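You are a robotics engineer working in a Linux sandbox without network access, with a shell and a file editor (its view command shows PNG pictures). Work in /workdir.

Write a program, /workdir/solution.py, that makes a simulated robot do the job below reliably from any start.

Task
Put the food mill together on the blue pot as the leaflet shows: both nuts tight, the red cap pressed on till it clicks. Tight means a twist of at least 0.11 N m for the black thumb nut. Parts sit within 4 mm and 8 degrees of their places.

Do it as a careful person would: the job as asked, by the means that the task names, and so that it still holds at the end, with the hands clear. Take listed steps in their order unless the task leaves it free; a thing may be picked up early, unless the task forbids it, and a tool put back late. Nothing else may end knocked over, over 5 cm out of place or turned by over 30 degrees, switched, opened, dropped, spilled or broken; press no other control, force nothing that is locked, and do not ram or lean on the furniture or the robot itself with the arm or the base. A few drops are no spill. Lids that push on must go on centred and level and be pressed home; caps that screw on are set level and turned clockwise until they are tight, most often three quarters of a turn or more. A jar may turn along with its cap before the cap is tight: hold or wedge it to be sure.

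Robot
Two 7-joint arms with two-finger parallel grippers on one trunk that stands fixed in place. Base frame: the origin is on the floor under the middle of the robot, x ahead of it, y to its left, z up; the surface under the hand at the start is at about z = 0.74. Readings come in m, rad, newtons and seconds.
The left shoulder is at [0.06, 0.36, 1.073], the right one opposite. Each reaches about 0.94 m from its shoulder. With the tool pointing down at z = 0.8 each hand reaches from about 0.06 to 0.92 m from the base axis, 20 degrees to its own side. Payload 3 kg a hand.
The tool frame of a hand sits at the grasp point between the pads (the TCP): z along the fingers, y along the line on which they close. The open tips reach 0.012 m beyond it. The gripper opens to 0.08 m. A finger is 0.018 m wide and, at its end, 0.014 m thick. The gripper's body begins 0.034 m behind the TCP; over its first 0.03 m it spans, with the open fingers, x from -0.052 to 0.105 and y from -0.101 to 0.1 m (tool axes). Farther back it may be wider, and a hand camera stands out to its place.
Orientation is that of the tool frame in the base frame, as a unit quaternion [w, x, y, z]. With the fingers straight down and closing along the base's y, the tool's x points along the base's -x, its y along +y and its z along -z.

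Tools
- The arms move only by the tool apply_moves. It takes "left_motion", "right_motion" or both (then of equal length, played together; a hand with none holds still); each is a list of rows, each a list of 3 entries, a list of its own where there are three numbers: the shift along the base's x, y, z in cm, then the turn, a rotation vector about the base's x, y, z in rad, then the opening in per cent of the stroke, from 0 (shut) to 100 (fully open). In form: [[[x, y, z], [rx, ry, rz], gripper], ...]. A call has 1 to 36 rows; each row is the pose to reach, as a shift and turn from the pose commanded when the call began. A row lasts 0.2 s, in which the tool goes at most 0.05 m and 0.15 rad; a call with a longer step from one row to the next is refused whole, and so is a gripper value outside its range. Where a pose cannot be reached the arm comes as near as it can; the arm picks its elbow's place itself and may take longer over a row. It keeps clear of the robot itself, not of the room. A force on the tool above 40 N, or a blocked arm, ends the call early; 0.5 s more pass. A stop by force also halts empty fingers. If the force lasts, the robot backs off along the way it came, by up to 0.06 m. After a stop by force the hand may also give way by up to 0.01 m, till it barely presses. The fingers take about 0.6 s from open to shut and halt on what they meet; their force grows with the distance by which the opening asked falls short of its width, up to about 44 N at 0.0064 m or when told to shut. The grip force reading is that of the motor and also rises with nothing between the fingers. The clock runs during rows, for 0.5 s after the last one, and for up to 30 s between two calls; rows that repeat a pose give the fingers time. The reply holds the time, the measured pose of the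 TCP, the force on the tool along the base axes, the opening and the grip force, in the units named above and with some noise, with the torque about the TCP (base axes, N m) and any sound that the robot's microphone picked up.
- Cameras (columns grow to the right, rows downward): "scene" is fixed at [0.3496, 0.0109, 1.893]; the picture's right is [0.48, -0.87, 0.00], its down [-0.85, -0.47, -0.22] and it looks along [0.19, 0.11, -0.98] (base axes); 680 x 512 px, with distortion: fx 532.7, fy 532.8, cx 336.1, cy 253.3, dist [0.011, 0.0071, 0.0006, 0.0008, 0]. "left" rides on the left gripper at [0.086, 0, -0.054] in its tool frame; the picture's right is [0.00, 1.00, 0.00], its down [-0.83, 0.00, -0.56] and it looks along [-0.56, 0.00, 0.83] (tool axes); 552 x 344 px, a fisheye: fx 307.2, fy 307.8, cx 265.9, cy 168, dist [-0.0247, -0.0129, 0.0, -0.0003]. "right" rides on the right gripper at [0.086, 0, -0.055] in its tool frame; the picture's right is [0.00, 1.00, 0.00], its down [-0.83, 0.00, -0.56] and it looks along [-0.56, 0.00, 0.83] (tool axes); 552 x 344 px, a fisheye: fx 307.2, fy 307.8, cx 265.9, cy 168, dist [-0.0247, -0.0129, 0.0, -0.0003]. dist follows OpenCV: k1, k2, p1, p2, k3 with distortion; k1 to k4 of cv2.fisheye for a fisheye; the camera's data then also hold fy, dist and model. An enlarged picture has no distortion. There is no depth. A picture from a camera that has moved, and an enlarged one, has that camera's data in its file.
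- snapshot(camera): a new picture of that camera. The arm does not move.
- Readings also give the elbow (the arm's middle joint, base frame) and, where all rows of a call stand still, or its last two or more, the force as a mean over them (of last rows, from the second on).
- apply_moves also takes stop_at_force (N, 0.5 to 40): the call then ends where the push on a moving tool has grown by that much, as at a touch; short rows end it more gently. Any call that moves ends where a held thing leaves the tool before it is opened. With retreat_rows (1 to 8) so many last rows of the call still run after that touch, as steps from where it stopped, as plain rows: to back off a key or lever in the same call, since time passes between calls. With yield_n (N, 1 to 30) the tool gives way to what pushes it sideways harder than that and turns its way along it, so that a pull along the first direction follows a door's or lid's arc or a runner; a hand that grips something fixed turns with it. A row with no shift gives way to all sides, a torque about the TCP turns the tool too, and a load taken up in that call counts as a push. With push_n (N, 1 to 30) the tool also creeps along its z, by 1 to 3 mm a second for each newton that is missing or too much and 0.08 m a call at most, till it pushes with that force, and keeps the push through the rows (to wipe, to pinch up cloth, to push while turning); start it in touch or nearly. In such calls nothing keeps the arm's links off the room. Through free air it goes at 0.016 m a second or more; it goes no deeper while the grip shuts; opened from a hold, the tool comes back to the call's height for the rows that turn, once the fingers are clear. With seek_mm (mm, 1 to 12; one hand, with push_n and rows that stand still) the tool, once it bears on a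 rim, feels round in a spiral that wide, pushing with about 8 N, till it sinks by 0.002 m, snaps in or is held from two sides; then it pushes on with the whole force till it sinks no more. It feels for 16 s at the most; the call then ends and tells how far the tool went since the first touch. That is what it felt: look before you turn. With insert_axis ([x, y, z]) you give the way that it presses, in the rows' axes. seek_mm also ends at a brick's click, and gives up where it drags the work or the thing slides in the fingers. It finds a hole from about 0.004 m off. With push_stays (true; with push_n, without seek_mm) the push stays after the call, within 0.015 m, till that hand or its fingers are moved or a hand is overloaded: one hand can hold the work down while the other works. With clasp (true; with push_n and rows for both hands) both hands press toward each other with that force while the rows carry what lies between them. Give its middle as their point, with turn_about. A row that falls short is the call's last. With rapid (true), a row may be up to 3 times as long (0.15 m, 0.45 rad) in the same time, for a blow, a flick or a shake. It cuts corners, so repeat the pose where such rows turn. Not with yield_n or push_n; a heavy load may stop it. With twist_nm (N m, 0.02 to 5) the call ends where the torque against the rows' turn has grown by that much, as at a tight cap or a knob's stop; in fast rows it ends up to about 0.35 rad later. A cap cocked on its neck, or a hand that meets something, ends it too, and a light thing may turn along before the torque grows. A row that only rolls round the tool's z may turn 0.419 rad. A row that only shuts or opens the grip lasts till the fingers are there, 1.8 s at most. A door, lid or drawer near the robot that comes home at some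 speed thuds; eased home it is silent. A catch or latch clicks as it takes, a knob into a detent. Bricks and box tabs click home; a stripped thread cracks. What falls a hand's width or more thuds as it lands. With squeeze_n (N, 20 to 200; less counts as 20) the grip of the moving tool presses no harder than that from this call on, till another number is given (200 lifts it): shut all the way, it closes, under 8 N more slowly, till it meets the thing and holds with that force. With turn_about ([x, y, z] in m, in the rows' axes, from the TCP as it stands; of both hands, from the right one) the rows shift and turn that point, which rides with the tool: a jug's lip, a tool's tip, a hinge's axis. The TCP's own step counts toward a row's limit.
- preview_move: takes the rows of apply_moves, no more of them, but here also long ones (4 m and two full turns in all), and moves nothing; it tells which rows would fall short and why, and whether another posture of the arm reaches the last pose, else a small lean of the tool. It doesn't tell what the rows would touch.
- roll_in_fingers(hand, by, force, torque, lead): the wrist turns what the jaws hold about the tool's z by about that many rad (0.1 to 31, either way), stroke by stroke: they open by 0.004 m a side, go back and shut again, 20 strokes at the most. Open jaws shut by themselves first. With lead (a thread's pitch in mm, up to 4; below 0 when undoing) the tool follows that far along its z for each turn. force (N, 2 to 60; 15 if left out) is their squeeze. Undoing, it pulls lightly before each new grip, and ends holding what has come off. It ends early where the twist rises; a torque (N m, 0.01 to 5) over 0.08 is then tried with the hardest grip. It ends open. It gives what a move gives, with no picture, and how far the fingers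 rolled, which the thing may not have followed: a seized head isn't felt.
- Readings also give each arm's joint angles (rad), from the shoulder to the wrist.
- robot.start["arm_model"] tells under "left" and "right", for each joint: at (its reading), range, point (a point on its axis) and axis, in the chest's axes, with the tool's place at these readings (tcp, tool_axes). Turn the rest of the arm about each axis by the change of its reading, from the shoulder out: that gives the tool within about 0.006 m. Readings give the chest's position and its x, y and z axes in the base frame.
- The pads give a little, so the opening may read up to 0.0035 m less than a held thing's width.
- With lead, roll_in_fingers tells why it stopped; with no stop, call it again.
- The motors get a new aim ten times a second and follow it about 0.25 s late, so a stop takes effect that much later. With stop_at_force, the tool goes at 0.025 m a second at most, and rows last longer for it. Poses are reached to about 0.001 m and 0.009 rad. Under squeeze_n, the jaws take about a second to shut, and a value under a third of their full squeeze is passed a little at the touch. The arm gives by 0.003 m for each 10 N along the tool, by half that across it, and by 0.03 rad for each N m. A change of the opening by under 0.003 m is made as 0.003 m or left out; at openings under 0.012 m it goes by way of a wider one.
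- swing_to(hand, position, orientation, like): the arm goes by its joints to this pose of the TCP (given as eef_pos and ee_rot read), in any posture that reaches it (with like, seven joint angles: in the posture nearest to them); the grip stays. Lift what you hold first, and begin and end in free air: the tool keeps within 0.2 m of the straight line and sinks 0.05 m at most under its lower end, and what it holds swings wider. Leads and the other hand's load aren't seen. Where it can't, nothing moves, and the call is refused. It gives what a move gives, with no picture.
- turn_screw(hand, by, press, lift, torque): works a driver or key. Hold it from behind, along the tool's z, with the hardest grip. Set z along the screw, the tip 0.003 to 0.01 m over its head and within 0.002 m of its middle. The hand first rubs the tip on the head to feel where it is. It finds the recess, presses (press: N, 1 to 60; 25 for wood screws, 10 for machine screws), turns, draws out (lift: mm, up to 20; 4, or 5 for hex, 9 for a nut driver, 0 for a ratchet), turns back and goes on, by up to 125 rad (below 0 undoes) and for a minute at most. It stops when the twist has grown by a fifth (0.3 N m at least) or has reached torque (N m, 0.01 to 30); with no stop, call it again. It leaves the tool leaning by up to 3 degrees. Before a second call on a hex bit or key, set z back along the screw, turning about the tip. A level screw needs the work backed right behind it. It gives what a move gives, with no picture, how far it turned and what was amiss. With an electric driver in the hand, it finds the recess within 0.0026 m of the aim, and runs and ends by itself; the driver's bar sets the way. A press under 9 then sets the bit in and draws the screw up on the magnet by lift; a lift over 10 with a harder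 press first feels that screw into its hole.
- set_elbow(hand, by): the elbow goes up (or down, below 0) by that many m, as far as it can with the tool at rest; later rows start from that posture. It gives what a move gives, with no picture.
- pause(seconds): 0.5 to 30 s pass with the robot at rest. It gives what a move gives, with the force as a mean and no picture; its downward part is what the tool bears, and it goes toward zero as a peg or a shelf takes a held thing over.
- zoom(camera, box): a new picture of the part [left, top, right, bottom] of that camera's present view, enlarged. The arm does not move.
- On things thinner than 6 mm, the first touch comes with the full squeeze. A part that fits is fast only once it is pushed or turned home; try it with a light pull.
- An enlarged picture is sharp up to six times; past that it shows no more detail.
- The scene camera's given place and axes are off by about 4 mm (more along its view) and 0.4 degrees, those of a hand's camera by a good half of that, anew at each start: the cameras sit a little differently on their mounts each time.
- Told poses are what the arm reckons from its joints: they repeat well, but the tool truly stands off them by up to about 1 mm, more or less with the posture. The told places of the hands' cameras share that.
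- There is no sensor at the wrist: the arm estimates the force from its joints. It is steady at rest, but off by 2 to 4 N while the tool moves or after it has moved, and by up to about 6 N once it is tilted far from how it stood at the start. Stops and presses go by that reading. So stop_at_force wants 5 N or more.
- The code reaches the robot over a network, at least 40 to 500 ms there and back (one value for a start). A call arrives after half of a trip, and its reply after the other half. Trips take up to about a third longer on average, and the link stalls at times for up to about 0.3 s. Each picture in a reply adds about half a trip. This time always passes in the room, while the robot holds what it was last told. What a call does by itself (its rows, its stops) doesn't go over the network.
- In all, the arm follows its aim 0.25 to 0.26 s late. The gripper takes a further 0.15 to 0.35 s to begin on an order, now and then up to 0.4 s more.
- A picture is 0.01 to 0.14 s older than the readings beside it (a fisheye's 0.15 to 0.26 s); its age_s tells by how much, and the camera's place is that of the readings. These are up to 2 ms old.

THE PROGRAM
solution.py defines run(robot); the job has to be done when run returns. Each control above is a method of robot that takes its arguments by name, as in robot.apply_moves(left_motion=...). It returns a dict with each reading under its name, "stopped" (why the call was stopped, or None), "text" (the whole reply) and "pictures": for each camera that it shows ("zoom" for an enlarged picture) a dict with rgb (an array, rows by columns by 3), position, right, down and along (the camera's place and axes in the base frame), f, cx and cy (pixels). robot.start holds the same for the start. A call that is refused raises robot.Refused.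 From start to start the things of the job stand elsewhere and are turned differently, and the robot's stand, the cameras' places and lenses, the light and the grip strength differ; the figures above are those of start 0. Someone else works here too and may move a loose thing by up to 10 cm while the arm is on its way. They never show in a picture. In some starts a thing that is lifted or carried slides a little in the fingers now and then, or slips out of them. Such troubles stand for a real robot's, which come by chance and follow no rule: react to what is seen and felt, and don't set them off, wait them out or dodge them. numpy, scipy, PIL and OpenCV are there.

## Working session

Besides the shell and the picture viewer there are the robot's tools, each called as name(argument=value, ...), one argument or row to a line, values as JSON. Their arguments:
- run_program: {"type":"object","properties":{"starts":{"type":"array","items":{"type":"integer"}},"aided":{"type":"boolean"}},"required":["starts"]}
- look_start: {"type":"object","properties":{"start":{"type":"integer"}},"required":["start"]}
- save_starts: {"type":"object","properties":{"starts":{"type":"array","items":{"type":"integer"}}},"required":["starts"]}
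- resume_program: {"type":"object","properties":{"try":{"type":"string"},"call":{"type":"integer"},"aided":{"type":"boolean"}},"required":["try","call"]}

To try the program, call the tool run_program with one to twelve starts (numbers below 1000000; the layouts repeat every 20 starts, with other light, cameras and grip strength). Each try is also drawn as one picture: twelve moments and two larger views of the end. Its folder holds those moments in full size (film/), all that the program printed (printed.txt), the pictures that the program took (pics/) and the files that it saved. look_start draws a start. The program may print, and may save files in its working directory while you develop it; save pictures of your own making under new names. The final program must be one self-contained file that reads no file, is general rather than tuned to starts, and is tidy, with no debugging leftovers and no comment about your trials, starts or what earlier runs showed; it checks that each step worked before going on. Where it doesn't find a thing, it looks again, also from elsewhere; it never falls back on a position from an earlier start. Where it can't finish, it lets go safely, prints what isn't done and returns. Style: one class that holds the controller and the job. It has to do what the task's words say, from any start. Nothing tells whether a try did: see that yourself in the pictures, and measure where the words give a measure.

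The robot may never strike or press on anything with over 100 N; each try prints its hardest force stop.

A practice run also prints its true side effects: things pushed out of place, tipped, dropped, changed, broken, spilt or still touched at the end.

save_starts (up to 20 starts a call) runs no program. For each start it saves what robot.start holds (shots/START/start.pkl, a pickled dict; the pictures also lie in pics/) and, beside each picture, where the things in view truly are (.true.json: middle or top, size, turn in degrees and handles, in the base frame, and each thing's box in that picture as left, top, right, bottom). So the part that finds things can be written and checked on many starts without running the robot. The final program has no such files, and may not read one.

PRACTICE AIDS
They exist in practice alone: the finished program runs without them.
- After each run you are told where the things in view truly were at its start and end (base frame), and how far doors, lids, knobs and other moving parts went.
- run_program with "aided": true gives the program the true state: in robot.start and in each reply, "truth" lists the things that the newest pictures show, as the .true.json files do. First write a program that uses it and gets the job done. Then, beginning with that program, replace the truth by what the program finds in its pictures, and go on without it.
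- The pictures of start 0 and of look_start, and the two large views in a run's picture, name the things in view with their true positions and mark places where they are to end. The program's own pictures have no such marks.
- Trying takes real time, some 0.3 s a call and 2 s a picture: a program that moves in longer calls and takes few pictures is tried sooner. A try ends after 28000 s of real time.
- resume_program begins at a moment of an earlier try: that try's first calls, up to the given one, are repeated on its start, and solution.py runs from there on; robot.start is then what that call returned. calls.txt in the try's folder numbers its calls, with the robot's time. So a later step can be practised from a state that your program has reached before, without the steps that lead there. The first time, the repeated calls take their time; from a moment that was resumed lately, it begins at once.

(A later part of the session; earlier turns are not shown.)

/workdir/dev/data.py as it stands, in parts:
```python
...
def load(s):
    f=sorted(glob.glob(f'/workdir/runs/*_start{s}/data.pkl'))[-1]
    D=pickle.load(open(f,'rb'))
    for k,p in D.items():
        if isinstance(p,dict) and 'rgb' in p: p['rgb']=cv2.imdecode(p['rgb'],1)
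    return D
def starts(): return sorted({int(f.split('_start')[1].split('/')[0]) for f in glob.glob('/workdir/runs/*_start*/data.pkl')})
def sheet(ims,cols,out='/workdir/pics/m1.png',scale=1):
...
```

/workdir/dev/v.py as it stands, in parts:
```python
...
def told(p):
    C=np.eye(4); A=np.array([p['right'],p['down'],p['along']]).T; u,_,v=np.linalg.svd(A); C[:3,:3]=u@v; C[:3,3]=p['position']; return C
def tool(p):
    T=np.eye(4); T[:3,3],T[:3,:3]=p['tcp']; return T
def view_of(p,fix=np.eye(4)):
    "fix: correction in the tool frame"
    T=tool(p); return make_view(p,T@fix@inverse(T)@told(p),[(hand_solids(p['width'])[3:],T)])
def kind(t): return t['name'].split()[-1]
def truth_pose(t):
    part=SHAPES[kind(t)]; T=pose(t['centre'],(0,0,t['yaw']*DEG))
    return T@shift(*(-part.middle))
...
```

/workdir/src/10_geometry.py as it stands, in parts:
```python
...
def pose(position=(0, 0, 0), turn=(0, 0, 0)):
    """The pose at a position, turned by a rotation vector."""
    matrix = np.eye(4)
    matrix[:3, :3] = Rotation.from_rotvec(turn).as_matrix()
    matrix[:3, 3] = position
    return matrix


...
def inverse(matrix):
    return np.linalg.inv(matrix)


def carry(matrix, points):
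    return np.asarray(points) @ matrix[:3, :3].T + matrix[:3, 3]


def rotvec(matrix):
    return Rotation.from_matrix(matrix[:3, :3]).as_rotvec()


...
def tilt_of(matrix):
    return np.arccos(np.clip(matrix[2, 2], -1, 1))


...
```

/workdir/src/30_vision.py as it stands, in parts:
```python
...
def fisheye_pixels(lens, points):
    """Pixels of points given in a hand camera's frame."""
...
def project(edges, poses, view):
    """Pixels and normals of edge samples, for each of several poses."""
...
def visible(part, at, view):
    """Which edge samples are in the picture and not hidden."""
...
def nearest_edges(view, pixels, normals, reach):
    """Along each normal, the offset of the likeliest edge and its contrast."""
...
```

```bash
cd /workdir && cat src/20_models.py src/30_vision.py
```

```text
# ------------------------------------------------------------------ shapes
# Shapes are written in millimetres, with z up from the part's foot. An edge
# sample holds a point, the edge's direction and, for the outline of a round
# wall, its signed radius (the point then lies on the axis).

def curve(points):
    points = np.asarray(points, float)
    along = np.diff(points, axis=0)
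    middle = (points[1:] + points[:-1]) / 2
    return np.c_[middle * MM, along / length(along)[:, None], np.zeros(len(along))]


def line(a, b, count):
    return curve(np.linspace(a, b, count + 1))


def circle(radius, z, count, x=0.0):
    angle = np.linspace(0, 2 * np.pi, count, endpoint=False)
    cos, sin, zero = np.cos(angle), np.sin(angle), np.zeros(count)
    return np.c_[(x + radius * cos) * MM, radius * sin * MM, zero + z * MM, -sin, cos, zero, zero]


def wall(radius, z0, z1, count, x=0.0):
    axis = line((x, 0, z0), (x, 0, z1), count)
    return np.vstack([axis + [0, 0, 0, 0, 0, 0, side * radius * MM] for side in (-1, 1)])


def rectangle(x0, x1, half, z, along, across):
    """A level rectangle, left open at its corners."""
    return np.vstack([line((x0 + 1, y, z), (x1 - 1, y, z), along) for y in (-half, half)]
                     + [line((x, 1 - half, z), (x, half - 1, z), across) for x in (x0, x1)])


def twofold(edges):
    return np.vstack([edges, edges * [-1, -1, 1, -1, -1, 1, 1]])


def ring(z0, z1, outer, inner=-99.0, x=0.0):
    """A round solid; a radius may be a pair, for its lower and its upper end."""
    return "ring", np.r_[z0, z1, np.broadcast_to(outer, 2), np.broadcast_to(inner, 2), x] * MM


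def box(x0, x1, y0, y1, z0, z1):
    return "box", np.array([[x0, y0, z0], [x1, y1, z1]]) * MM


def gap(solids, points):
    """How far points lie outside a set of solids (below zero inside)."""
    nearest = np.full(points.shape[:-1], np.inf)
    for form, size in solids:
        if form == "box":
            outside = np.maximum(size[0] - points, points - size[1]).max(-1)
        else:
            z0, z1, outer0, outer1, inner0, inner1, x = size
            z = points[..., 2]
            part = np.clip((z - z0) / (z1 - z0), 0, 1)
            radius = np.hypot(points[..., 0] - x, points[..., 1])
            outside = np.maximum.reduce([z0 - z, z - z1, radius - outer0 - part * (outer1 - outer0),
                                         inner0 + part * (inner1 - inner0) - radius])
        nearest = np.minimum(nearest, outside)
    return nearest


def skin(solids, step=4 * MM):
    """Points spread over the surfaces of solids."""
    def steps(low, high):
        return np.linspace(low, high, int(np.ceil((high - low) / step)) + 1)

    clouds = []
    for form, size in solids:
        if form == "box":
            grid = np.stack(np.meshgrid(*map(steps, size[0], size[1])), -1).reshape(-1, 3)
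            clouds.append(grid[gap([(form, size)], grid) > -1e-6])
            continue
        z0, z1, outer0, outer1, inner0, inner1, x = size
        for z in steps(z0, z1):
            outer, inner = (np.interp(z, (z0, z1), ends) for ends in ((outer0, outer1), (inner0, inner1)))
            for radius in steps(max(inner, 0), outer) if z == z1 else [outer]:
                angle = steps(0, 2 * np.pi * radius) / max(radius, 1e-9)
                clouds.append(np.c_[x + radius * np.cos(angle), radius * np.sin(angle), np.full(len(angle), z)])
    return np.vstack(clouds)


def shape(edges, solids, period=0.0, hull=()):
    """Edges to fit, solids that hide them, and a hull that only takes up room.

    The shape looks the same after a turn by period about z (0: after any turn).
    """
    cloud = skin(list(solids) + list(hull))
    low, high = cloud.min(0), cloud.max(0)
    middle = (low + high) / 2
    return SimpleNamespace(edges=np.vstack(edges), groups=edges, solids=solids, cloud=cloud, period=period,
                           middle=middle, height=high[2], radius=length(cloud - middle).max())


def blade_edges():
    turn = np.linspace(0, 120 * DEG, 25)
    rim = np.c_[45.2 * np.cos(turn), 45.2 * np.sin(turn), np.linspace(23.0, 2.0, 25)]
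    spokes = [line(end * [0.3, 0.3, 1], end, 10) for end in (rim[0], rim[-1])]
    return [twofold(edge) for edge in [curve(rim)] + spokes]


def knurl(z):
    turn = np.linspace(0, 2 * np.pi, 73)
    radius = 11.5 + 0.45 * np.cos(12 * turn)
    return curve(np.c_[radius * np.cos(turn), radius * np.sin(turn), np.full(73, z)])


SHAPES = {
    "pot": shape(
        [circle(75, 80, 72), circle(72, 80, 72), wall(75, 10, 76, 10)],
        [ring(0, 80, 75, 72), ring(0, 3, 75)]),
    "hopper": shape(
        [circle(87, 60, 72), circle(84, 60, 72), circle(43, 3, 36),
         twofold(line((112, -12, 60), (112, 12, 60), 6)),
         twofold(np.vstack([line((90, y, 60), (110, y, 60), 5) for y in (-14, 14)])),
         twofold(wall(3, 62, 79, 6, x=100))],
        [ring(3, 60, (53, 87), (50, 84)), ring(0, 3, 53, 43), ring(20, 23, 80, 62),
         box(86, 112, -14, 14, 48, 60), box(-112, -86, -14, 14, 48, 60),
         ring(60, 81, 3, x=100), ring(60, 81, 3, x=-100)], np.pi),
    "disc": shape(
        [circle(48.5, 3, 72), circle(9, 18, 28), circle(3.5, 18, 20), wall(9, 6, 17, 4)],
        [ring(0, 3, 48.5), ring(3, 18, 9, 3.5)]),
    "paddle": shape(
        blade_edges() + [circle(12.5, 23, 24), wall(12.5, 13, 22, 3), wall(5, 25, 61, 14), wall(3, 75, 84, 6),
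                         circle(2, 86, 10),
                         twofold(np.vstack([line((3.7, y, 63), (3.7, y, 72), 4) for y in (-3.7, 3.7)]))],
        [ring(0, 12, 3), ring(12, 23, 12.5), ring(23, 62, 5), box(-3.7, 3.7, -3.7, 3.7, 62, 74), ring(74, 86, 3)],
        np.pi, hull=[ring(12, 23, 45)]),
    "sleeve": shape(
        [circle(10, 28, 36), circle(5.5, 28, 24), wall(10, 2, 26, 10), circle(10, 0, 24)],
        [ring(0, 28, 10, 5.5)]),
    "bar": shape(
        [rectangle(-112, 112, 11, 8, 44, 6), circle(5.5, 8, 20), twofold(circle(3.75, 8, 14, x=100))],
        [box(-112, 112, -11, 11, 0, 8)], np.pi),
    "nut": shape(
        [knurl(16), circle(3.2, 16, 20), wall(11.85, 5, 15, 8), circle(8, 0, 20), knurl(4)[::2]],
        [ring(4, 16, 11.2, 3.2), ring(0, 4, 8, 3.2)], 30 * DEG),
    "crank": shape(
        [rectangle(-9.7, 9.7, 9.7, 12, 7, 7), rectangle(-4.2, 4.2, 4.2, 12, 5, 5),
         rectangle(-9.7, 9.7, 9.7, 0, 5, 5),
         np.vstack([line((12, y, 7.5), (62, y, 7.5), 12) for y in (-7.7, 7.7)]),
         np.vstack([line((12, y, 0.5), (62, y, 0.5), 8) for y in (-7.7, 7.7)]),
         wall(12, 28, 41, 6, x=55), circle(11.3, 44, 24, x=55)],
        [box(-9.7, 9.7, -9.7, 9.7, 0, 12), box(9.7, 66, -7.7, 7.7, 0.5, 7.5),
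         ring(8, 26, (5, 11.5), x=55), ring(26, 44, 11.3, x=55)], 2 * np.pi, hull=[ring(44, 46, 10, x=55)]),
    "cap": shape(
        [circle(10, 14.5, 36), wall(10, 1, 14, 8), circle(10, 0, 28)],
        [ring(0, 14.5, 10), ring(14.5, 18, (10, 2))]),
}


def hand_solids(opening):
    """Fingers, body, camera and wrist in the tool frame."""
    solids = [box(-34, 34, -102, 102, -125, -34), box(-52, 105, -28, 28, -125, -34), ring(-260, -100, 60)]
    inner = opening / MM / 2
    for y0, y1, z0, z1 in ((0, 15, -6.5, 12), (9, 21, -15, -6.5), (14, 27, -26, -15), (0, 27, -34, -26)):
        solids.append(box(-9.5, 9.5, inner + y0, inner + y1, z0, z1))
        solids.append(box(-9.5, 9.5, -inner - y1, -inner - y0, z0, z1))
    return solids


# ------------------------------------------------------------------ vision
# A view holds a picture, the camera's pose (x right, y down, z along), its
# lens, and what may stand in the way: pairs of solids and their pose.

def make_view(picture, camera, blockers=()):
    tone = np.log(picture["rgb"].astype(np.float32) + 20)
    return SimpleNamespace(rgb=picture["rgb"], tone=tone, camera=camera, f=picture["f"],
                           centre=np.array([picture["cx"], picture["cy"]]), blockers=list(blockers), fields={})


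def fisheye_pixels(lens, points):
    """Pixels of points given in a hand camera's frame."""
    off_axis = np.hypot(points[..., 0], points[..., 1]) + 1e-12
    angle = np.arctan2(off_axis, points[..., 2])
    scale = angle * np.polyval(list(lens["dist"][::-1]) + [1], angle ** 2) / off_axis
    return np.stack([lens["f"] * scale * points[..., 0] + lens["cx"],
                     lens["fy"] * scale * points[..., 1] + lens["cy"]], -1)


def edge_field(tone, faint=0.02):
    """Edge direction as a doubled angle; its size goes toward 1 on a clear edge."""
    tone = cv2.GaussianBlur(tone, (0, 0), 1.0)
    gx, gy = (cv2.Sobel(tone, cv2.CV_32F, *order, scale=0.125) for order in ((1, 0), (0, 1)))
    xx, yy, xy = (gx * gx).mean(-1), (gy * gy).mean(-1), (gx * gy).mean(-1)
    return np.stack([xx - yy, 2 * xy], -1) / (xx + yy + faint ** 2)[..., None]


def project(edges, poses, view):
    """Pixels and normals of edge samples, for each of several poses."""
    local = (inverse(view.camera) @ poses).astype(np.float32 if len(poses) > 9 else float)
    turn, edges = local[:, :3, :3].transpose(0, 2, 1), edges.astype(local.dtype)
    points = edges[:, :3] @ turn + local[:, None, :3, 3]
    along = edges[:, 3:6] @ turn
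    across = np.cross(along, points)
    walls = edges[:, 6] != 0
    if walls.any():
        radius, side = edges[walls, 6], across[:, walls]
        points[:, walls] += side * (radius / np.sqrt(np.maximum((side ** 2).sum(-1) - radius ** 2, 1e-6)))[..., None]
        across[:, walls] = np.cross(along[:, walls], points[:, walls])
    pixels = points[..., :2] / np.maximum(points[..., 2:], 1e-3) * view.f + view.centre.astype(local.dtype)
    return pixels, across[..., :2] / (np.hypot(across[..., :1], across[..., 1:2]) + 1e-12)


def visible(part, at, view):
    """Which edge samples are in the picture and not hidden."""
    eye = view.camera[:3, 3]
    points, along = carry(at, part.edges[:, :3]), part.edges[:, 3:6] @ at[:3, :3].T
    side = np.cross(along, points - eye)
    squarely = length(side) / length(points - eye)
    points = points + side / (length(side)[:, None] + 1e-9) * part.edges[:, 6:] * 1.06
    toward = (eye - points) / length(eye - points)[:, None]
    steps = np.r_[np.arange(0.7, 12, 1.0), np.arange(12, 130, 2.0)] * MM
    rays = points[:, None] + toward[:, None] * steps[:, None]
    seen = (squarely > 0.2) & (gap(part.solids, carry(inverse(at), rays)).min(1) > -0.1 * MM)
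    for solids, place in view.blockers:
        near = steps < length(eye - points).min() - 35 * MM
        seen &= gap(solids, carry(inverse(place), rays[:, near])).min(1, initial=1.0) > 0
    pixels = project(part.edges, at[None], view)[0][0]
    return seen & (pixels > 3).all(1) & (pixels < np.array(view.rgb.shape[1::-1]) - 4).all(1)


def moved(poses, steps, frame):
    """Poses after small steps (shift, turn) along the axes of a frame and about its origin."""
    change = np.tile(np.eye(4), (len(steps), 1, 1))
    change[:, :3, :3] = Rotation.from_rotvec(steps[:, 3:]).as_matrix()
    change[:, :3, 3] = steps[:, :3]
    return frame @ change @ inverse(frame) @ poses


def agreement(edges, poses, view, grain):
    """Summed agreement of edge samples with the picture at a grain in metres, per pose."""
    distance = length(poses[0, :3, 3] - view.camera[:3, 3])
    shrink = 2 ** max(0, round(2 * np.log2(grain * view.f / distance)) / 2)
    if shrink not in view.fields:
        small = cv2.resize(view.tone, None, fx=1 / shrink, fy=1 / shrink, interpolation=cv2.INTER_AREA)
        view.fields[shrink] = np.pad(edge_field(small), ((1, 1), (1, 1), (0, 0)))
    field, sums = view.fields[shrink], []
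    for start in range(0, len(poses), 2000):
        pixels, normals = project(edges, poses[start:start + 2000], view)
        index = np.clip((pixels + 0.5) / shrink + 1, 0, np.array(field.shape[1::-1]) - 1).astype(np.int32)
        found = field.reshape(-1, 2)[index[..., 1] * field.shape[1] + index[..., 0]]
        nx, ny = normals[..., 0], normals[..., 1]
        match = np.maximum(found[..., 0] * (nx * nx - ny * ny) + found[..., 1] * 2 * nx * ny, 0)
        sums.append((match ** 3).sum(1))
    return np.concatenate(sums)


def search(part, start, views, spread, frame, tries):
    """The best step from a pose within a spread, by breeding from coarse to fine."""
    random = np.random.default_rng(0)
    lever = np.r_[1, 1, 1, np.full(3, length(carry(inverse(frame) @ start, part.cloud)).max())]
    grain = np.clip((spread * lever).max() / 6, 0.2 * MM, part.radius / 18)
    steps = random.uniform(-1, 1, (tries, 6)) * spread
    steps[0] = 0
    best = steps[0]
    for generation in range(9):
        if generation % 3 == 0:
            loose = generation == 0 and spread[3:].max() > 20 * DEG
            seen = [visible(part, moved(start, best[None], frame)[0], view) | loose for view in views]
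        poses = moved(start, steps, frame)
        thin = 1 + len(steps) // 5000
        score = sum(agreement(part.edges[shown][::thin], poses, view, grain) for view, shown in zip(views, seen))
        parents = steps[np.argsort(-score)[:max(12, len(steps) // (20 if generation < 2 else 10))]]
        best = parents[0]
        count = max(300, len(steps) // 2)
        jitter = random.normal(size=(count, 6)) * np.minimum(grain * 1.2 / lever, spread / 2)
        steps = np.vstack([parents, np.clip(parents[random.integers(len(parents), size=count)] + jitter, -spread, spread)])
        if generation >= 2:
            grain = max(grain * 0.72, 0.12 * MM)
    return best


def nearest_edges(view, pixels, normals, reach):
    """Along each normal, the offset of the likeliest edge and its contrast."""
    offsets = np.arange(-reach - 1.5, reach + 1.6, 0.5)
    profile = 0
    for slide in (-2, -1, 0, 1, 2):
        spots = (pixels + slide * normals[:, ::-1] * [1, -1])[:, None] + offsets[:, None] * normals[:, None]
        spots = spots.astype(np.float32)
        profile = profile + cv2.remap(view.rgb.astype(np.float32), spots[..., 0], spots[..., 1], cv2.INTER_LINEAR,
                                      borderMode=cv2.BORDER_REPLICATE) / 5
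    slope = length(profile[:, 4:] - profile[:, :-4])
    contrast = slope / length(profile[:, 4:] + profile[:, :-4] + 40) * 2
    offsets = offsets[3:-3]
    before, here, after = slope[:, :-2], slope[:, 1:-1], slope[:, 2:]
    peaks = (here >= before) & (here > after)
    merit = peaks * np.minimum(contrast[:, 1:-1], 0.15) * np.exp(-(offsets / reach) ** 2)
    row, pick = np.arange(len(pixels)), merit.argmax(1)
    bend = np.minimum((before - 2 * here + after)[row, pick], -1e-6)
    return offsets[pick] + 0.25 * (before - after)[row, pick] / bend, (peaks * contrast[:, 1:-1])[row, pick]


def fit(part, start, views, spread, frame=None, tries=1500):
    """Fit a part's pose to views; returns it with the share of its edges that were found.

    The spread bounds the shift and turn from start, along the axes of the frame
    (by default the base's axes, at the part's middle).
    """
    spread = np.maximum(np.asarray(spread, float), 1e-7)
    frame = pose(carry(start, part.middle)) if frame is None else frame
    step = search(part, start, views, spread, frame, tries) if tries else np.zeros(6)
    probes = np.vstack([np.zeros(6), np.eye(6) * 1e-5])
    found = []
    for turn, reach in enumerate((5, 4, 3, 2.5, 2.5, 2.5)):
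        poses = moved(start, step + probes, frame)
        if turn in (0, 3):
            seen = [part.edges[visible(part, poses[0], view)] for view in views]
        normal, target, found = np.diag(spread ** -2), -step / spread ** 2, []
        for view, edges in zip(views, seen):
            if len(edges) < 8:
                continue
            pixels, normals = project(edges, poses, view)
            offset, contrast = nearest_edges(view, pixels[0], normals[0], reach)
            slope = ((pixels[1:] - pixels[0]) * normals[0]).sum(-1).T / 1e-5
            weight = contrast ** 2 / (contrast ** 2 + 0.05 ** 2) / (1 + (offset / (0.3 * reach)) ** 2) ** 2 / 4
            normal = normal + slope.T @ (slope * weight[:, None])
            target = target + slope.T @ (weight * offset)
            found.extend((np.abs(offset) < 1.3) & (contrast > 0.03))
        step = step + np.linalg.solve(normal, target)
    return moved(start, step[None], frame)[0], (np.mean(found) if len(found) >= 20 else 0.0)
```

```bash
cd /workdir && cat dev/base.py dev/coll.py dev/data.py dev/v.py dev/t1.py
```

```text
import numpy as np, time, pickle, os
import cv2
from scipy.spatial.transform import Rotation as Rot
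np.set_printoptions(precision=4, suppress=True, linewidth=160)
DOWN = np.diag([-1.0, 1.0, -1.0])
CAM_P = np.array([0.086, 0, -0.0545])
CAM_A = np.array([-0.5615, 0, 0.8275])
def rz(a): return Rot.from_rotvec([0,0,a]).as_matrix()
def ry(a): return Rot.from_rotvec([0,a,0]).as_matrix()
def rx(a): return Rot.from_rotvec([a,0,0]).as_matrix()
def q2R(q): return Rot.from_quat([q[1],q[2],q[3],q[0]]).as_matrix()
def R2q(R):
    q=Rot.from_matrix(R).as_quat(); return [float(q[3]),float(q[0]),float(q[1]),float(q[2])]
def rv(R): return Rot.from_matrix(R).as_rotvec()
class Dev:
    def __init__(s, robot):
        s.r=robot; s.last=robot.start; s.grip={'left':100,'right':100}
        s.truth={}; s.note(robot.start); s.n=0
        for h in s.grip:
            s.grip[h]=100 if s.last[h+'_finger_force']<5 and s.last[h+'_gripper_width']>0.075 else (0 if s.last[h+'_finger_force']>5 else s.last[h+'_gripper_width']/0.0008)
    def note(s,r):
        if 'left_eef_pos' in r: s.last=r
        seen={}
        for t in r.get('truth',[]) or []:
            seen.setdefault(t['name'],[]).append(t)
        for k,v in seen.items():
            if k=='black thumb nut' and len(v)<2 and k in s.truth and len(s.truth[k])==2: continue
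            s.truth[k]=v
        return r
    def T(s,name,i=0):
        for k,v in s.truth.items():
            if name in k and (('board' in k)==('board' in name)) and 'leaf' not in k: return v[i]
    def pos(s,h): return np.array(s.last[h+'_eef_pos'])
    def R(s,h): return q2R(s.last[h+'_ee_rot'])
    def F(s,h): return np.array(s.last[h+'_ft_force'])
    def show(s,h,tag=''):
        l=s.last
        print(tag,'t',l['t'],s.pos(h),'rot',np.degrees(rv(s.R(h)@DOWN.T)).round(2),'F',l[h+'_ft_force'],'M',l[h+'_ft_torque'],'w',l[h+'_gripper_width'],l[h+'_finger_force'],'stop',(l['stopped'] or '')[:110],[x for x in l['text'].split('\n') if not x.startswith(('left_','right_','chest','t:','left joints','right joints','stops so','stopped in'))])
    def go(s,h,p,R=None,grip=None,step=0.04,rstep=0.13,hold=0,**kw):
        if grip is not None: s.grip[h]=grip
        for it in range(4):
            p0,R0=s.pos(h),s.R(h)
            if R is None: R=R0
            d=np.array(p)-p0; w=rv(R@R0.T)
            n=max(1,int(np.ceil(max(np.linalg.norm(d)/step,np.linalg.norm(w)/rstep))))
            m=min(n,36-hold)
            rows=[[list(map(float,d*100*k/n)),list(map(float,w*k/n)),s.grip[h]] for k in range(1,m+1)]
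            rows+= [rows[-1]]*hold
            r=s.note(s.r.apply_moves(**{h+'_motion':rows},**kw))
            if m==n or r['stopped']: break
        return r
    def rel(s,h,d,w=(0,0,0),n=1,grip=None,hold=0,**kw):
        if grip is not None: s.grip[h]=grip
        d=np.array(d,float);w=np.array(w,float)
        rows=[[list(map(float,d*100*k/n)),list(map(float,w*k/n)),s.grip[h]] for k in range(1,n+1)]
        rows+=[rows[-1]]*hold
        return s.note(s.r.apply_moves(**{h+'_motion':rows},**kw))
    def swing(s,h,p,R,**kw):
        return s.note(s.r.swing_to(hand=h,position=list(map(float,p)),orientation=R2q(R),**kw))
    def campose(s,target,dist,yaw,pitch):
        "pitch: angle of view from straight down"
        R=rz(yaw)@ry(-(pitch-np.arctan2(0.5615,0.8275)))@DOWN
        a=R@CAM_A
        return np.array(target)-a*dist-R@CAM_P,R
    def zoom_at(s,h,pic,P,rad):
        uv=project(pic,np.array([P]))[0]
        d=np.linalg.norm(np.array(P)-pic['position'])
        k=rad/d*pic['f']
        H,W=pic['rgb'].shape[:2]
        box=[uv[0]-k*W/H,uv[1]-k,uv[0]+k*W/H,uv[1]+k]
        box=[int(np.clip(b,0,m)) for b,m in zip(box,[W,H,W,H])]
        return s.r.zoom(camera=h,box=box)['pictures']['zoom']
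def camR(pic): return np.array([pic['right'],pic['down'],pic['along']],float)
def project(pic,P):
    c=(np.asarray(P,float)-np.array(pic['position']))@camR(pic).T
    x,y=c[...,0]/c[...,2],c[...,1]/c[...,2]
    m=pic.get('model')
    if m=='fisheye':
        r=np.hypot(c[...,0],c[...,1])+1e-12; th=np.arctan2(r,c[...,2]); k=pic['dist']
        td=th*(1+k[0]*th**2+k[1]*th**4+k[2]*th**6+k[3]*th**8)
        x,y=c[...,0]/r*td,c[...,1]/r*td
    elif m=='radial':
        k1,k2,p1,p2,k3=pic['dist']; r2=x*x+y*y; g=1+k1*r2+k2*r2*r2+k3*r2**3
        x,y=x*g+2*p1*x*y+p2*(r2+2*x*x),y*g+p1*(r2+2*y*y)+2*p2*x*y
    return np.stack([pic['f']*x+pic['cx'],pic.get('fy',pic['f'])*y+pic['cy']],-1)
def savepic(pic,name):
    pickle.dump(pic,open(name+'.pkl','wb')); cv2.imwrite(name+'.png',pic['rgb'][...,::-1])
def look(d,h,P,dist,yaw,pitch,rad,name):
    p,R=d.campose(P,dist,np.radians(yaw),np.radians(pitch))
    d.go(h,p,R,hold=2)
    pic=d.r.snapshot(camera=h); d.note(pic); pic=pic['pictures'][h]
    z=zoom_sq(d,h,pic,P,rad); savepic(z,name); print(name,d.pos(h),z['f'])
    return z
def zoom_sq(d,h,pic,P,rad):
    uv=project(pic,np.array([P]))[0]
    k=rad/np.linalg.norm(np.array(P)-pic['position'])*pic['f']
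    H,W=pic['rgb'].shape[:2]
    box=[uv[0]-k,uv[1]-k,uv[0]+k,uv[1]+k]
    box=[int(np.clip(b,0,m)) for b,m in zip(box,[W,H,W,H])]
    return d.r.zoom(camera=h,box=box)['pictures']['zoom']
def tr(d,*names):
    d.note(d.r.snapshot(camera='left'))
    for n in names:
        t=d.T(n); print('   TRUTH',n,t['centre'],t['yaw'],t['tilt'],t['foot_top_z'])
def sidecam(d,P,name,rad=0.05):
    pic=d.r.snapshot(camera='right'); d.note(pic)
    savepic(zoom_sq(d,'right',pic['pictures']['right'],P,rad),name)
def own(d,h,name,box=(200,150,340,290)):
    z=d.r.zoom(camera=h,box=list(box)); d.note(z); savepic(z['pictures']['zoom'],name)
def nut(d): print('   ',[ (t['name'][-6:],t['centre'],t['yaw'],t['tilt']) for t in d.note(d.r.snapshot(camera='left'))['truth'] if ('nut' in t['name'] and t['centre'][2]>0.8) or 'mill hopper' in t['name'] or 'pot' in t['name']])
def fine(d,h,p,R,n=3):
    for i in range(n):
        e=np.array(p)-d.pos(h); w=rv(R@d.R(h).T)
        print('   err',e*1000,np.degrees(w))
        if np.linalg.norm(e)<0.0002: break
        d.rel(h,e,w,hold=1)
SH={'left':np.array([0.06,0.36]),'right':np.array([0.06,-0.36])}
SIDE={'left':1,'right':-1}
def wrap(a): return (a+np.pi)%(2*np.pi)-np.pi
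def split(R):
    z=R[:,2]; ax=np.cross([0,0,-1.],z); s=np.linalg.norm(ax)
    t=ax/s*np.arctan2(s,-z[2]) if s>1e-9 else np.zeros(3)
    M=Rot.from_rotvec(-t).as_matrix()@R@DOWN.T
    return t,np.arctan2(M[1,0],M[0,0])
def branch(h,p,yaw):
    v=p[:2]-SH[h]; mid=np.arctan2(v[1],v[0])-SIDE[h]*np.pi/4
    return mid+wrap(yaw-mid)
class Dev2(Dev):
    def __init__(s,robot):
        super().__init__(robot); s.aim={h:(s.pos(h),s.R(h)) for h in SH}; s.out={}
        s.lens={h:robot.start['pictures'][h] for h in SH}
        s.mount={h:(s.R(h).T@(np.array(s.lens[h]['position'])-s.pos(h)),camR(s.lens[h])@s.R(h)) for h in SH}
    def mv(s,h,p,R,grip=None,hold=2,**kw):
        if grip is not None: s.grip[h]=grip
        p=np.array(p,float);p0,R0=s.aim[h];t0,y0=split(R0);t1,y1=split(R);y0=branch(h,p0,y0);y1=branch(h,p,y1)
        n=max(1,int(np.ceil(max(np.linalg.norm(p-p0)/0.045,np.hypot(y1-y0,np.linalg.norm(t1-t0))/0.135))))
        way=[(p0+(p-p0)*k/n,Rot.from_rotvec(t0+(t1-t0)*k/n).as_matrix()@rz(y0+(y1-y0)*k/n)@DOWN) for k in range(1,n+1)]
        way+=[way[-1]]*hold
        while way:
            part,way=way[:21],way[21:]
            a,A=s.aim[h]
            r=s.note(s.r.apply_moves(**{h+'_motion':[[((q-a)*100).tolist(),rv(Q@A.T).tolist(),s.grip[h]] for q,Q in part]},**kw))
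            s.aim[h]=part[-1]
            if r['stopped'] or np.linalg.norm(s.pos(h)-part[-1][0])>0.008:
                s.aim[h]=(s.pos(h),s.R(h)); s.show(h,'short'); return r
        return r
    def tag(s,h,pic,name):
        pic=dict(pic); pic['tcp']=(s.pos(h),s.R(h)); pic['width']=s.last[h+'_gripper_width']; pic['hand']=h
        pic['rgb']=cv2.imencode('.png',pic['rgb'])[1]; s.out[name]=pic
    def snap(s,h,name):
        r=s.note(s.r.snapshot(camera=h)); s.tag(h,r['pictures'][h],name)
    def zm(s,h,P,rad,name):
        p,R=s.pos(h),s.R(h); m,M=s.mount[h]; C=M@R.T
        pic=dict(s.lens[h],position=p+R@m,right=C[0],down=C[1],along=C[2])
        s.tag(h,zoom_sq(s,h,pic,P,rad),name)
def run(robot):
    d=Dev2(robot);t0=time.time()
    PARK={'left':[0.36,0.62,1.05],'right':[0.36,-0.56,1.05]}
    d.mv('right',PARK['right'],DOWN,hold=0)
    for h,ys in (('left',[(0,0.12),(1,0.12),(2,0.12),(2,0.34),(1,0.34),(0,0.34),(0,0.56),(1,0.56),(2,0.56)]),('right',[(0,-0.30),(1,-0.30),(2,-0.30),(2,-0.1),(1,-0.1),(0,-0.1)])):
        for i,(row,y) in enumerate(ys):
            R=ry(np.radians([22,22,10][row]))@DOWN
            d.mv(h,np.array([[0.40,0.55,0.64][row],y,1.12])-R@CAM_P,R,hold=1); d.snap(h,f'survey_{h}_{i}')
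            if i in (1,):
                for k in (-1,1): d.zm(h,d.pos(h)+d.R(h)@[0,k*0.047,0],0.022,f'finger_{h}_{i}_{k}')
        d.mv(h,d.pos(h),d.R(h),grip=10,hold=3); d.zm(h,d.pos(h),0.026,f'finger_{h}_shut')
        d.mv(h,PARK[h],DOWN,grip=100,hold=0)
    print('survey',time.time()-t0,d.last['t'])
    things=[t for v in d.truth.values() for t in v if 'board' not in t['name'] and 'leaflet' not in t['name'] and 'pasta' not in t['name']]
    for h in ('right','left'):
        for k,t in enumerate(things):
            c=np.array(t['centre'])
            if (h=='right')!=(c[1]<-0.1 or np.linalg.norm(c[:2]-SH['left'])>max(0.76,np.linalg.norm(c[:2]-SH['right']))): continue
            n=t['name'].split()[-1]; rad=max(t['size'])/2+0.02; az=np.arctan2(*(c[:2]-SH[h])[::-1])
            big=rad>0.08
            for j,(dy,hh) in enumerate([(-0.6,0.2 if big else 0.14),(0.6,0.2 if big else 0.14)]+([] if big else [(0.6,t['size'][2]/2+0.04)])):
                q=c+[0,0,hh]; v=c[:2]-SH[h]; q[:2]-=v*max(0,1-0.77/np.linalg.norm(v))
                if j==0: d.mv(h,d.pos(h)*[1,1,0]+[0,0,max(d.pos(h)[2],0.9)],d.R(h),hold=0)
                d.mv(h,q,rz(az+dy)@DOWN); d.zm(h,c,rad,f'{n}{k}_{j}')
        d.mv(h,d.pos(h)*[1,1,0]+[0,0,1.0],d.R(h),hold=0); d.mv(h,PARK[h],DOWN,hold=0)
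    c=np.array(d.T('disc')['centre'])
    for h in SH:
        if np.linalg.norm(c[:2]-SH[h])>0.66: continue
        az=np.arctan2(*(c[:2]-SH[h])[::-1])
        d.mv(h,c+[0,0,0.25],DOWN,hold=0); j=0
        for hh in (0.2,0.1):
            for y in ((-1.5,-0.5,0.5,1.5) if hh>0.15 else (1.5,0.5,-0.5,-1.5)):
                d.mv(h,c+[0,0,hh],rz(az+y)@DOWN); d.zm(h,c,0.06,f'cal_{h}_{j}'); j+=1
        for a,b in ((0.4,0),(-0.35,0),(0,0.4),(0,-0.4)):
            R=rz(az)@ry(a)@rx(b)@DOWN
            d.mv(h,c-R[:,2]*0.13,R); d.zm(h,c,0.06,f'cal_{h}_{j}'); j+=1
        d.mv(h,c+[0,0,0.25],DOWN,hold=0); d.mv(h,PARK[h],DOWN,hold=0)
    d.out['things']=things; d.out['truth']=d.truth
    pickle.dump(d.out,open('data.pkl','wb')); print('all',time.time()-t0,d.last['t'])
import pickle,glob,cv2,numpy as np
def load(s):
    f=sorted(glob.glob(f'/workdir/runs/*_start{s}/data.pkl'))[-1]
    D=pickle.load(open(f,'rb'))
    for k,p in D.items():
        if isinstance(p,dict) and 'rgb' in p: p['rgb']=cv2.imdecode(p['rgb'],1)
    return D
def starts(): return sorted({int(f.split('_start')[1].split('/')[0]) for f in glob.glob('/workdir/runs/*_start*/data.pkl')})
def sheet(ims,cols,out='/workdir/pics/m1.png',scale=1):
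    h=max(i.shape[0] for i in ims);w=max(i.shape[1] for i in ims);rows=-(-len(ims)//cols)
    M=np.zeros((rows*h,cols*w,3),np.uint8)
    for k,i in enumerate(ims):
        if i.ndim==2: i=np.dstack([i]*3)
        M[k//cols*h:k//cols*h+i.shape[0],k%cols*w:k%cols*w+i.shape[1]]=i
    if scale!=1: M=cv2.resize(M,None,fx=scale,fy=scale,interpolation=cv2.INTER_AREA)
    cv2.imwrite(out,M[...,::-1])
import sys,time,glob; sys.path.insert(0,'/workdir/dev')
for f in sorted(glob.glob('/workdir/src/[123]*.py')): exec(compile(open(f).read(),f,'exec'),globals())
from data import *
np.set_printoptions(precision=2, suppress=True, linewidth=170)
def told(p):
    C=np.eye(4); A=np.array([p['right'],p['down'],p['along']]).T; u,_,v=np.linalg.svd(A); C[:3,:3]=u@v; C[:3,3]=p['position']; return C
def tool(p):
    T=np.eye(4); T[:3,3],T[:3,:3]=p['tcp']; return T
def view_of(p,fix=np.eye(4)):
    "fix: correction in the tool frame"
    T=tool(p); return make_view(p,T@fix@inverse(T)@told(p),[(hand_solids(p['width'])[3:],T)])
def kind(t): return t['name'].split()[-1]
def truth_pose(t):
    part=SHAPES[kind(t)]; T=pose(t['centre'],(0,0,t['yaw']*DEG))
    return T@shift(*(-part.middle))
def draw(part,at,view,crop=True):
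    im=view.rgb.copy(); vis=visible(part,at,view)
    if vis.sum()<1: return im
    px,n=project(part.edges[vis],at[None],view); off,c=nearest_edges(view,px[0],n[0],2.5)
    for p,nn,o,cc in zip(px[0],n[0],off,c):
        t=nn[::-1]*[1,-1]*2.5
        cv2.line(im,tuple(((p-t)*16).astype(int)),tuple(((p+t)*16).astype(int)),(0,255,0) if abs(o)<1.3 and cc>0.03 else (255,0,255),1,cv2.LINE_AA,4)
    return im[::-1,::-1].copy()
from v import *
D=load(12); ims=[]
for k,t in enumerate(D['things']):
    n=kind(t); part=SHAPES[n]; v=view_of(D[f'{n}{k}_1']); t0=time.time()
    tl=30 if t['tilt']>10 else 2
    at,q=fit(part,truth_pose(t),[v],[6*MM,6*MM,5*MM,tl*DEG,tl*DEG,(15*DEG if part.period else 0)],tries=20000 if tl>2 else 1500)
    print(n,(carry(at,part.middle)-t['centre'])*1000,round(tilt_of(at)/DEG,1),t['tilt'],round(yaw_of(at)/DEG,1),t['yaw'],round(q,2),round(time.time()-t0,2))
    ims.append(draw(part,at,v))
sheet([i for k,i in enumerate(ims) if k!=8],3,scale=0.85)
```

```bash
cd /workdir/dev && cat > t2.py <<'E'
from v import *
D=load(12); print([k for k in D if k.startswith(('finger','cal'))])
ims=[D[k]['rgb'] for k in ['finger_left_1_-1','finger_left_shut','finger_left_1_1']]
D=load(3); ims+=[D[k]['rgb'] for k in ['finger_right_1_-1','finger_right_shut','finger_right_1_1']]
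sheet(ims,3)
p=D['finger_right_shut']; print({k:v for k,v in p.items() if k!='rgb'})
E
python3 t2.py
```

```text
['finger_left_1_-1', 'finger_left_1_1', 'finger_left_shut', 'finger_right_1_-1', 'finger_right_1_1', 'finger_right_shut', 'cal_left_0', 'cal_left_1', 'cal_left_2', 'cal_left_3', 'cal_left_4', 'cal_left_5', 'cal_left_6', 'cal_left_7', 'cal_left_8', 'cal_left_9', 'cal_left_10', 'cal_left_11', 'cal_right_0', 'cal_right_1', 'cal_right_2', 'cal_right_3', 'cal_right_4', 'cal_right_5', 'cal_right_6', 'cal_right_7', 'cal_right_8', 'cal_right_9', 'cal_right_10', 'cal_right_11']
{'position': array([ 0.4 , -0.1 ,  1.12]), 'right': array([-0.,  1.,  0.]), 'down': array([0.98, 0.  , 0.21]), 'along': array([ 0.21,  0.  , -0.98]), 'f': 920.0, 'cx': 273.5, 'cy': -102.3, 'age_s': 0.214, 'tcp': (array([ 0.46, -0.1 ,  1.04]), array([[-0.93,  0.  , -0.38],
       [-0.  ,  1.  ,  0.  ],
       [ 0.38,  0.  , -0.93]])), 'width': 0.0074, 'hand': 'right'}
```

View /workdir/pics/m1.png

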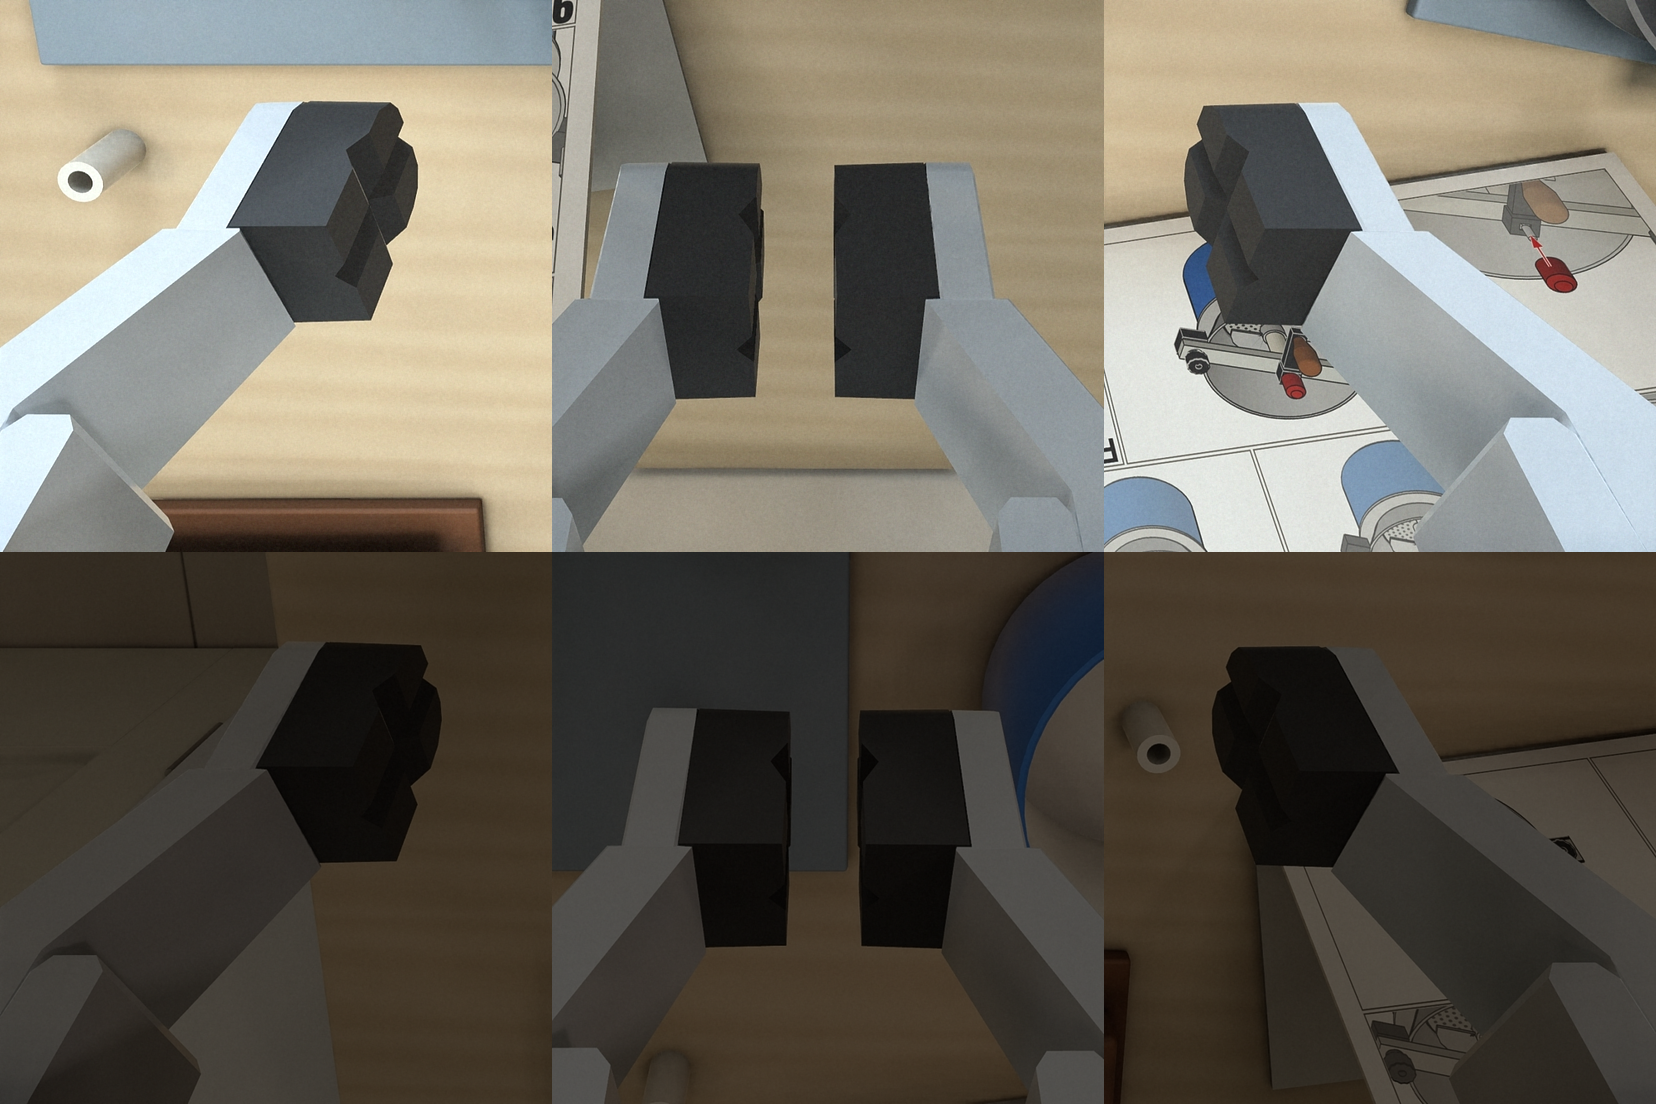

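```bash
cd /workdir/dev && cat > cal.py <<'E'
from v import *
import pickle
from scipy.optimize import least_squares
def P6(x): return pose(x[:3],x[3:])
def mount_of(p): return inverse(tool(p))@told(p)
def corr(part,at,view,reach=3):
    e=part.edges[visible(part,at,view)]
    px,n=project(e,at[None],view); off,c=nearest_edges(view,px[0],n[0],reach)
    k=(c>0.04)
    return e[k],(px[0]+n[0]*off[:,None])[k],n[0][k]
out={}
for s in starts():
    D=load(s)
    for h in ('left','right'):
        ps=[D[k] for k in D if k.startswith('cal_'+h)]
        if not ps: continue
        t=[t for t in D['things'] if kind(t)=='disc'][0]; part=SHAPES['disc']
        cs=[]
        for p in ps:
            v=view_of(p); at,q=fit(part,truth_pose(t),[v],[6*MM,6*MM,6*MM,(t['tilt']+2)*DEG,(t['tilt']+2)*DEG,0],tries=3000)
            if q>0.6: cs.append((p,v,corr(part,at,v))); last=at
        M=mount_of(ps[0]); n=len(cs)
        def res(x):
            r=[]; at=pose(last[:3,3]+x[6:9])@pose(turn=[x[9],x[10],0])@pose(turn=rotvec(last))
            for i,(p,v,(e,px,nn)) in enumerate(cs):
                T=tool(p); fix=M@P6(x[:6])@inverse(M)
                v.camera=pose(x[11+3*i:14+3*i])@T@fix@inverse(T)@told(p)
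                r.append(((project(e,at[None],v)[0][0]-px)*nn).sum(1)/2)
            r.append(x[11:]/(0.25*MM)); r.append(x[:3]/(3*MM)); r.append(x[3:6]/(0.3*DEG))
            return np.concatenate(r)
        sol=least_squares(res,np.zeros(11+3*n),x_scale=1e-3,loss='soft_l1',f_scale=1.0)
        x=sol.x; at=pose(last[:3,3]+x[6:9])@pose(turn=[x[9],x[10],0])@pose(turn=rotvec(last))
        cov=np.sqrt(np.diag(np.linalg.inv(sol.jac.T@sol.jac)))
        print(s,h,n,'pos',M[:3,:3]@x[:3]*1000,'rot',x[3:6]/DEG,'sd',cov[:3]*1000,cov[3:6]/DEG,'disc err',(carry(at,part.middle)-t['centre'])*1000,round(tilt_of(at)/DEG,2),t['tilt'],'view sd',(x[11:].std()*1000).round(2),'rms',(2*np.median(np.abs(sol.fun))).round(2))
        out[s,h]=M@P6(x[:6])@inverse(M)
pickle.dump(out,open('mounts.pkl','wb'))
E
python3 cal.py
```

```text
3 right 12 pos [-1.11  0.27  0.78] rot [-0.1  -0.13 -0.15] sd [0.41 0.35 0.33] [0.07 0.13 0.18] disc err [-0.66  0.19  0.95] 9.02 9 view sd 0.13 rms 0.13
6 right 12 pos [-3.82  0.79  2.78] rot [-0.08 -0.16 -0.12] sd [0.44 0.42 0.39] [0.08 0.14 0.19] disc err [-1.25  0.64 -0.54] 0.44 0 view sd 0.22 rms 0.28
7 right 12 pos [-0.31  0.77 -1.06] rot [0.05 0.03 0.11] sd [0.43 0.41 0.42] [0.07 0.14 0.19] disc err [ 0.51 -0.76  0.03] 0.06 0 view sd 0.18 rms 0.16
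12 left 12 pos [ 0.82  2.77 -0.42] rot [0.02 0.14 0.04] sd [0.44 0.37 0.34] [0.07 0.14 0.18] disc err [ 0.21 -0.3   1.15] 0.22 0 view sd 0.16 rms 0.14
12 right 12 pos [-1.54 -0.64  0.82] rot [ 0.14  0.1  -0.31] sd [0.46 0.38 0.36] [0.07 0.15 0.21] disc err [ 0.52 -0.44  0.01] 0.17 0 view sd 0.16 rms 0.17
16 right 12 pos [-2.9  -1.83  0.51] rot [ 0.13 -0.   -0.11] sd [0.42 0.36 0.33] [0.07 0.14 0.19] disc err [-0.18  0.24  0.13] 0.12 0 view sd 0.12 rms 0.21
32 left 12 pos [ 3.4   1.67 -0.51] rot [-0.26  0.19 -0.29] sd [0.5  0.41 0.38] [0.08 0.16 0.22] disc err [ 0.08 -1.71  1.21] 0.45 0 view sd 0.26 rms 0.27
32 right 12 pos [1.76 0.64 3.03] rot [-0.36  0.06 -0.21] sd [0.46 0.42 0.4 ] [0.08 0.14 0.2 ] disc err [ 0.49  1.04 -0.58] 0.09 0 view sd 0.21 rms 0.18
```

```bash
cd /workdir/dev && cat > t3.py <<'E'
from v import *
import pickle
from scipy.optimize import least_squares
MO=pickle.load(open('mounts.pkl','rb'))
D=load(12)
a,b=D['finger_left_1_-1'],D['finger_left_shut']; print(a['width'],b['width'])
pts={'tip outer':((303,101),(117,163)),'tip inner':((392,102),(203,163)),'back outer':((228,227),(92,297)),'far outer':((295,322),(124,399)),'far inner':((371,320),(203,397)),'link':((241,230),(106,299)),'grey tip':((257,103),(69,165)),'grey back':((177,228),(41,298))}
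for k,uv in pts.items():
    def res(X):
        r=[]
        for p,u in zip((a,b),uv):
            v=view_of(p,MO[12,'left']); c=carry(inverse(v.camera)@tool(p),np.array([X[0],-X[1]-p['width']/2,X[2]]))
            r+=list(c[:2]/c[2]*v.f+v.centre-u)
        return r
    s=least_squares(res,[0.008,0.008,0],x_scale=1e-3); print(k,s.x*1000,s.fun)
for s in starts():
    D=load(s); print(s,[D[k]['width'] for k in D if k.startswith('finger')])
E
python3 t3.py
```

```text
0.08 0.0081
tip outer [ 8.91 10.01  9.67] [ 0.15  4.61 -0.13 -4.3 ]
tip inner [ 6.66  1.12 11.46] [ 0.12  3.9  -0.11 -3.63]
back outer [ 9.79 10.   -6.36] [ 0.16  4.92 -0.15 -4.59]
far outer [-7.28  8.57 -6.7 ] [ 0.14  4.28 -0.13 -3.98]
far inner [-7.77  0.65 -6.25] [ 0.14  4.29 -0.13 -4.  ]
link [ 9.62  8.72 -6.5 ] [ 0.14  4.31 -0.13 -4.02]
grey tip [ 9.02 15.    9.3 ] [ 0.14  4.57 -0.13 -4.26]
grey back [10.42 14.44 -6.86] [ 0.16  4.96 -0.15 -4.62]
0 [0.08, 0.08, 0.08, 0.08, 0.0087, 0.08, 0.08, 0.08, 0.08, 0.0074]
3 [0.0799, 0.0799, 0.0084, 0.0799, 0.0799, 0.0074]
6 [0.0799, 0.0799, 0.0086, 0.0799, 0.0799, 0.0089]
7 [0.08, 0.08, 0.0073, 0.08, 0.08, 0.0088]
9 [0.0799, 0.0799, 0.0799, 0.0799, 0.0078, 0.0799, 0.0799, 0.0799, 0.0799, 0.0078]
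11 [0.0799, 0.0799, 0.0078, 0.0799, 0.0799, 0.0077]
12 [0.08, 0.08, 0.0081, 0.08, 0.08, 0.0087]
14 [0.0801, 0.0801, 0.0081, 0.0801, 0.0801, 0.007]
16 [0.0801, 0.0801, 0.0081, 0.0801, 0.0801, 0.0076]
32 [0.08, 0.08, 0.0087, 0.08, 0.08, 0.008]
```

```bash
cd /workdir/dev && cat > t4.py <<'E'
from v import *
D=load(12)
raw=D['survey_left_1']; print({k:v for k,v in raw.items() if k!='rgb'})
ims=[]
for k in ('finger_left_1_-1','finger_left_1_1','finger_left_shut'):
    z=D[k]; print(k,z['f'],z['cx'],z['cy'],z['position']*1000,np.array(z['along'])*1000,z['tcp'][0]*1000, (inverse(tool(z))@told(z))*1000)
    u,v_=np.meshgrid(np.arange(552.),np.arange(552.))
    rays=np.stack([(u-z['cx'])/z['f'],(v_-z['cy'])/z['f'],u*0+1],-1)
    px=fisheye_pixels(raw,rays).astype(np.float32)
    w=cv2.remap(raw['rgb'],px[...,0],px[...,1],cv2.INTER_CUBIC)
    g=lambda i:cv2.GaussianBlur(i.astype(np.float32).mean(-1),(0,0),2)
    print(cv2.phaseCorrelate(g(w),g(z['rgb']),cv2.createHanningWindow((552,552),cv2.CV_32F)))
    ims.append(w//2+z['rgb']//2)
sheet(ims[:2],2)
E
python3 t4.py
```

```text
{'position': array([0.55, 0.12, 1.12]), 'right': array([-0.,  1.,  0.]), 'down': array([0.98, 0.  , 0.21]), 'along': array([ 0.21,  0.  , -0.98]), 'f': 307.2, 'cx': 265.9, 'cy': 168.0, 'fy': 307.8, 'dist': array([-0.02, -0.01,  0.  , -0.  ]), 'model': 'fisheye', 'age_s': 0.234, 'tcp': (array([0.61, 0.12, 1.04]), array([[-0.93, -0.  , -0.38],
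       [-0.  ,  1.  ,  0.  ],
       [ 0.38,  0.  , -0.93]])), 'width': 0.08, 'hand': 'left'}
finger_left_1_-1 869.5 767.8 -146.8 [ 549.4  119.6 1120.7] [ 212.1    2.  -977.3] [ 609.4  120.3 1036.8] [[  -1.09 -825.19 -564.86   87.2 ]
 [1000.     -0.37   -1.38   -0.26]
 [   0.93 -564.86  825.19  -55.09]
 [   0.      0.      0.   1000.  ]]
((0.8701759635621329, 0.5460143251012823), 0.4456331654463285)
finger_left_1_1 876.9 -221.9 -147.9 [ 549.3  119.6 1120.7] [ 212.1    2.1 -977.3] [ 609.4  120.3 1036.8] [[  -1.06 -825.19 -564.86   87.3 ]
 [1000.     -0.37   -1.33   -0.26]
 [   0.89 -564.86  825.19  -55.05]
 [   0.      0.      0.   1000.  ]]
((0.6041086318870725, 0.4993537339798877), 0.4631281524528692)
finger_left_shut 932.5 273.5 -104.2 [ 640.   559.5 1121. ] [ 408.6   -1.3 -912.8] [ 715.3  560.  1050.9] [[   0.15 -826.95 -562.27   86.43]
 [1000.      0.53   -0.51   -0.46]
 [   0.72 -562.27  826.95  -55.81]
 [   0.      0.      0.   1000.  ]]
((-161.31356395895511, 0.2765766071509006), -0.00904036373083974)
```

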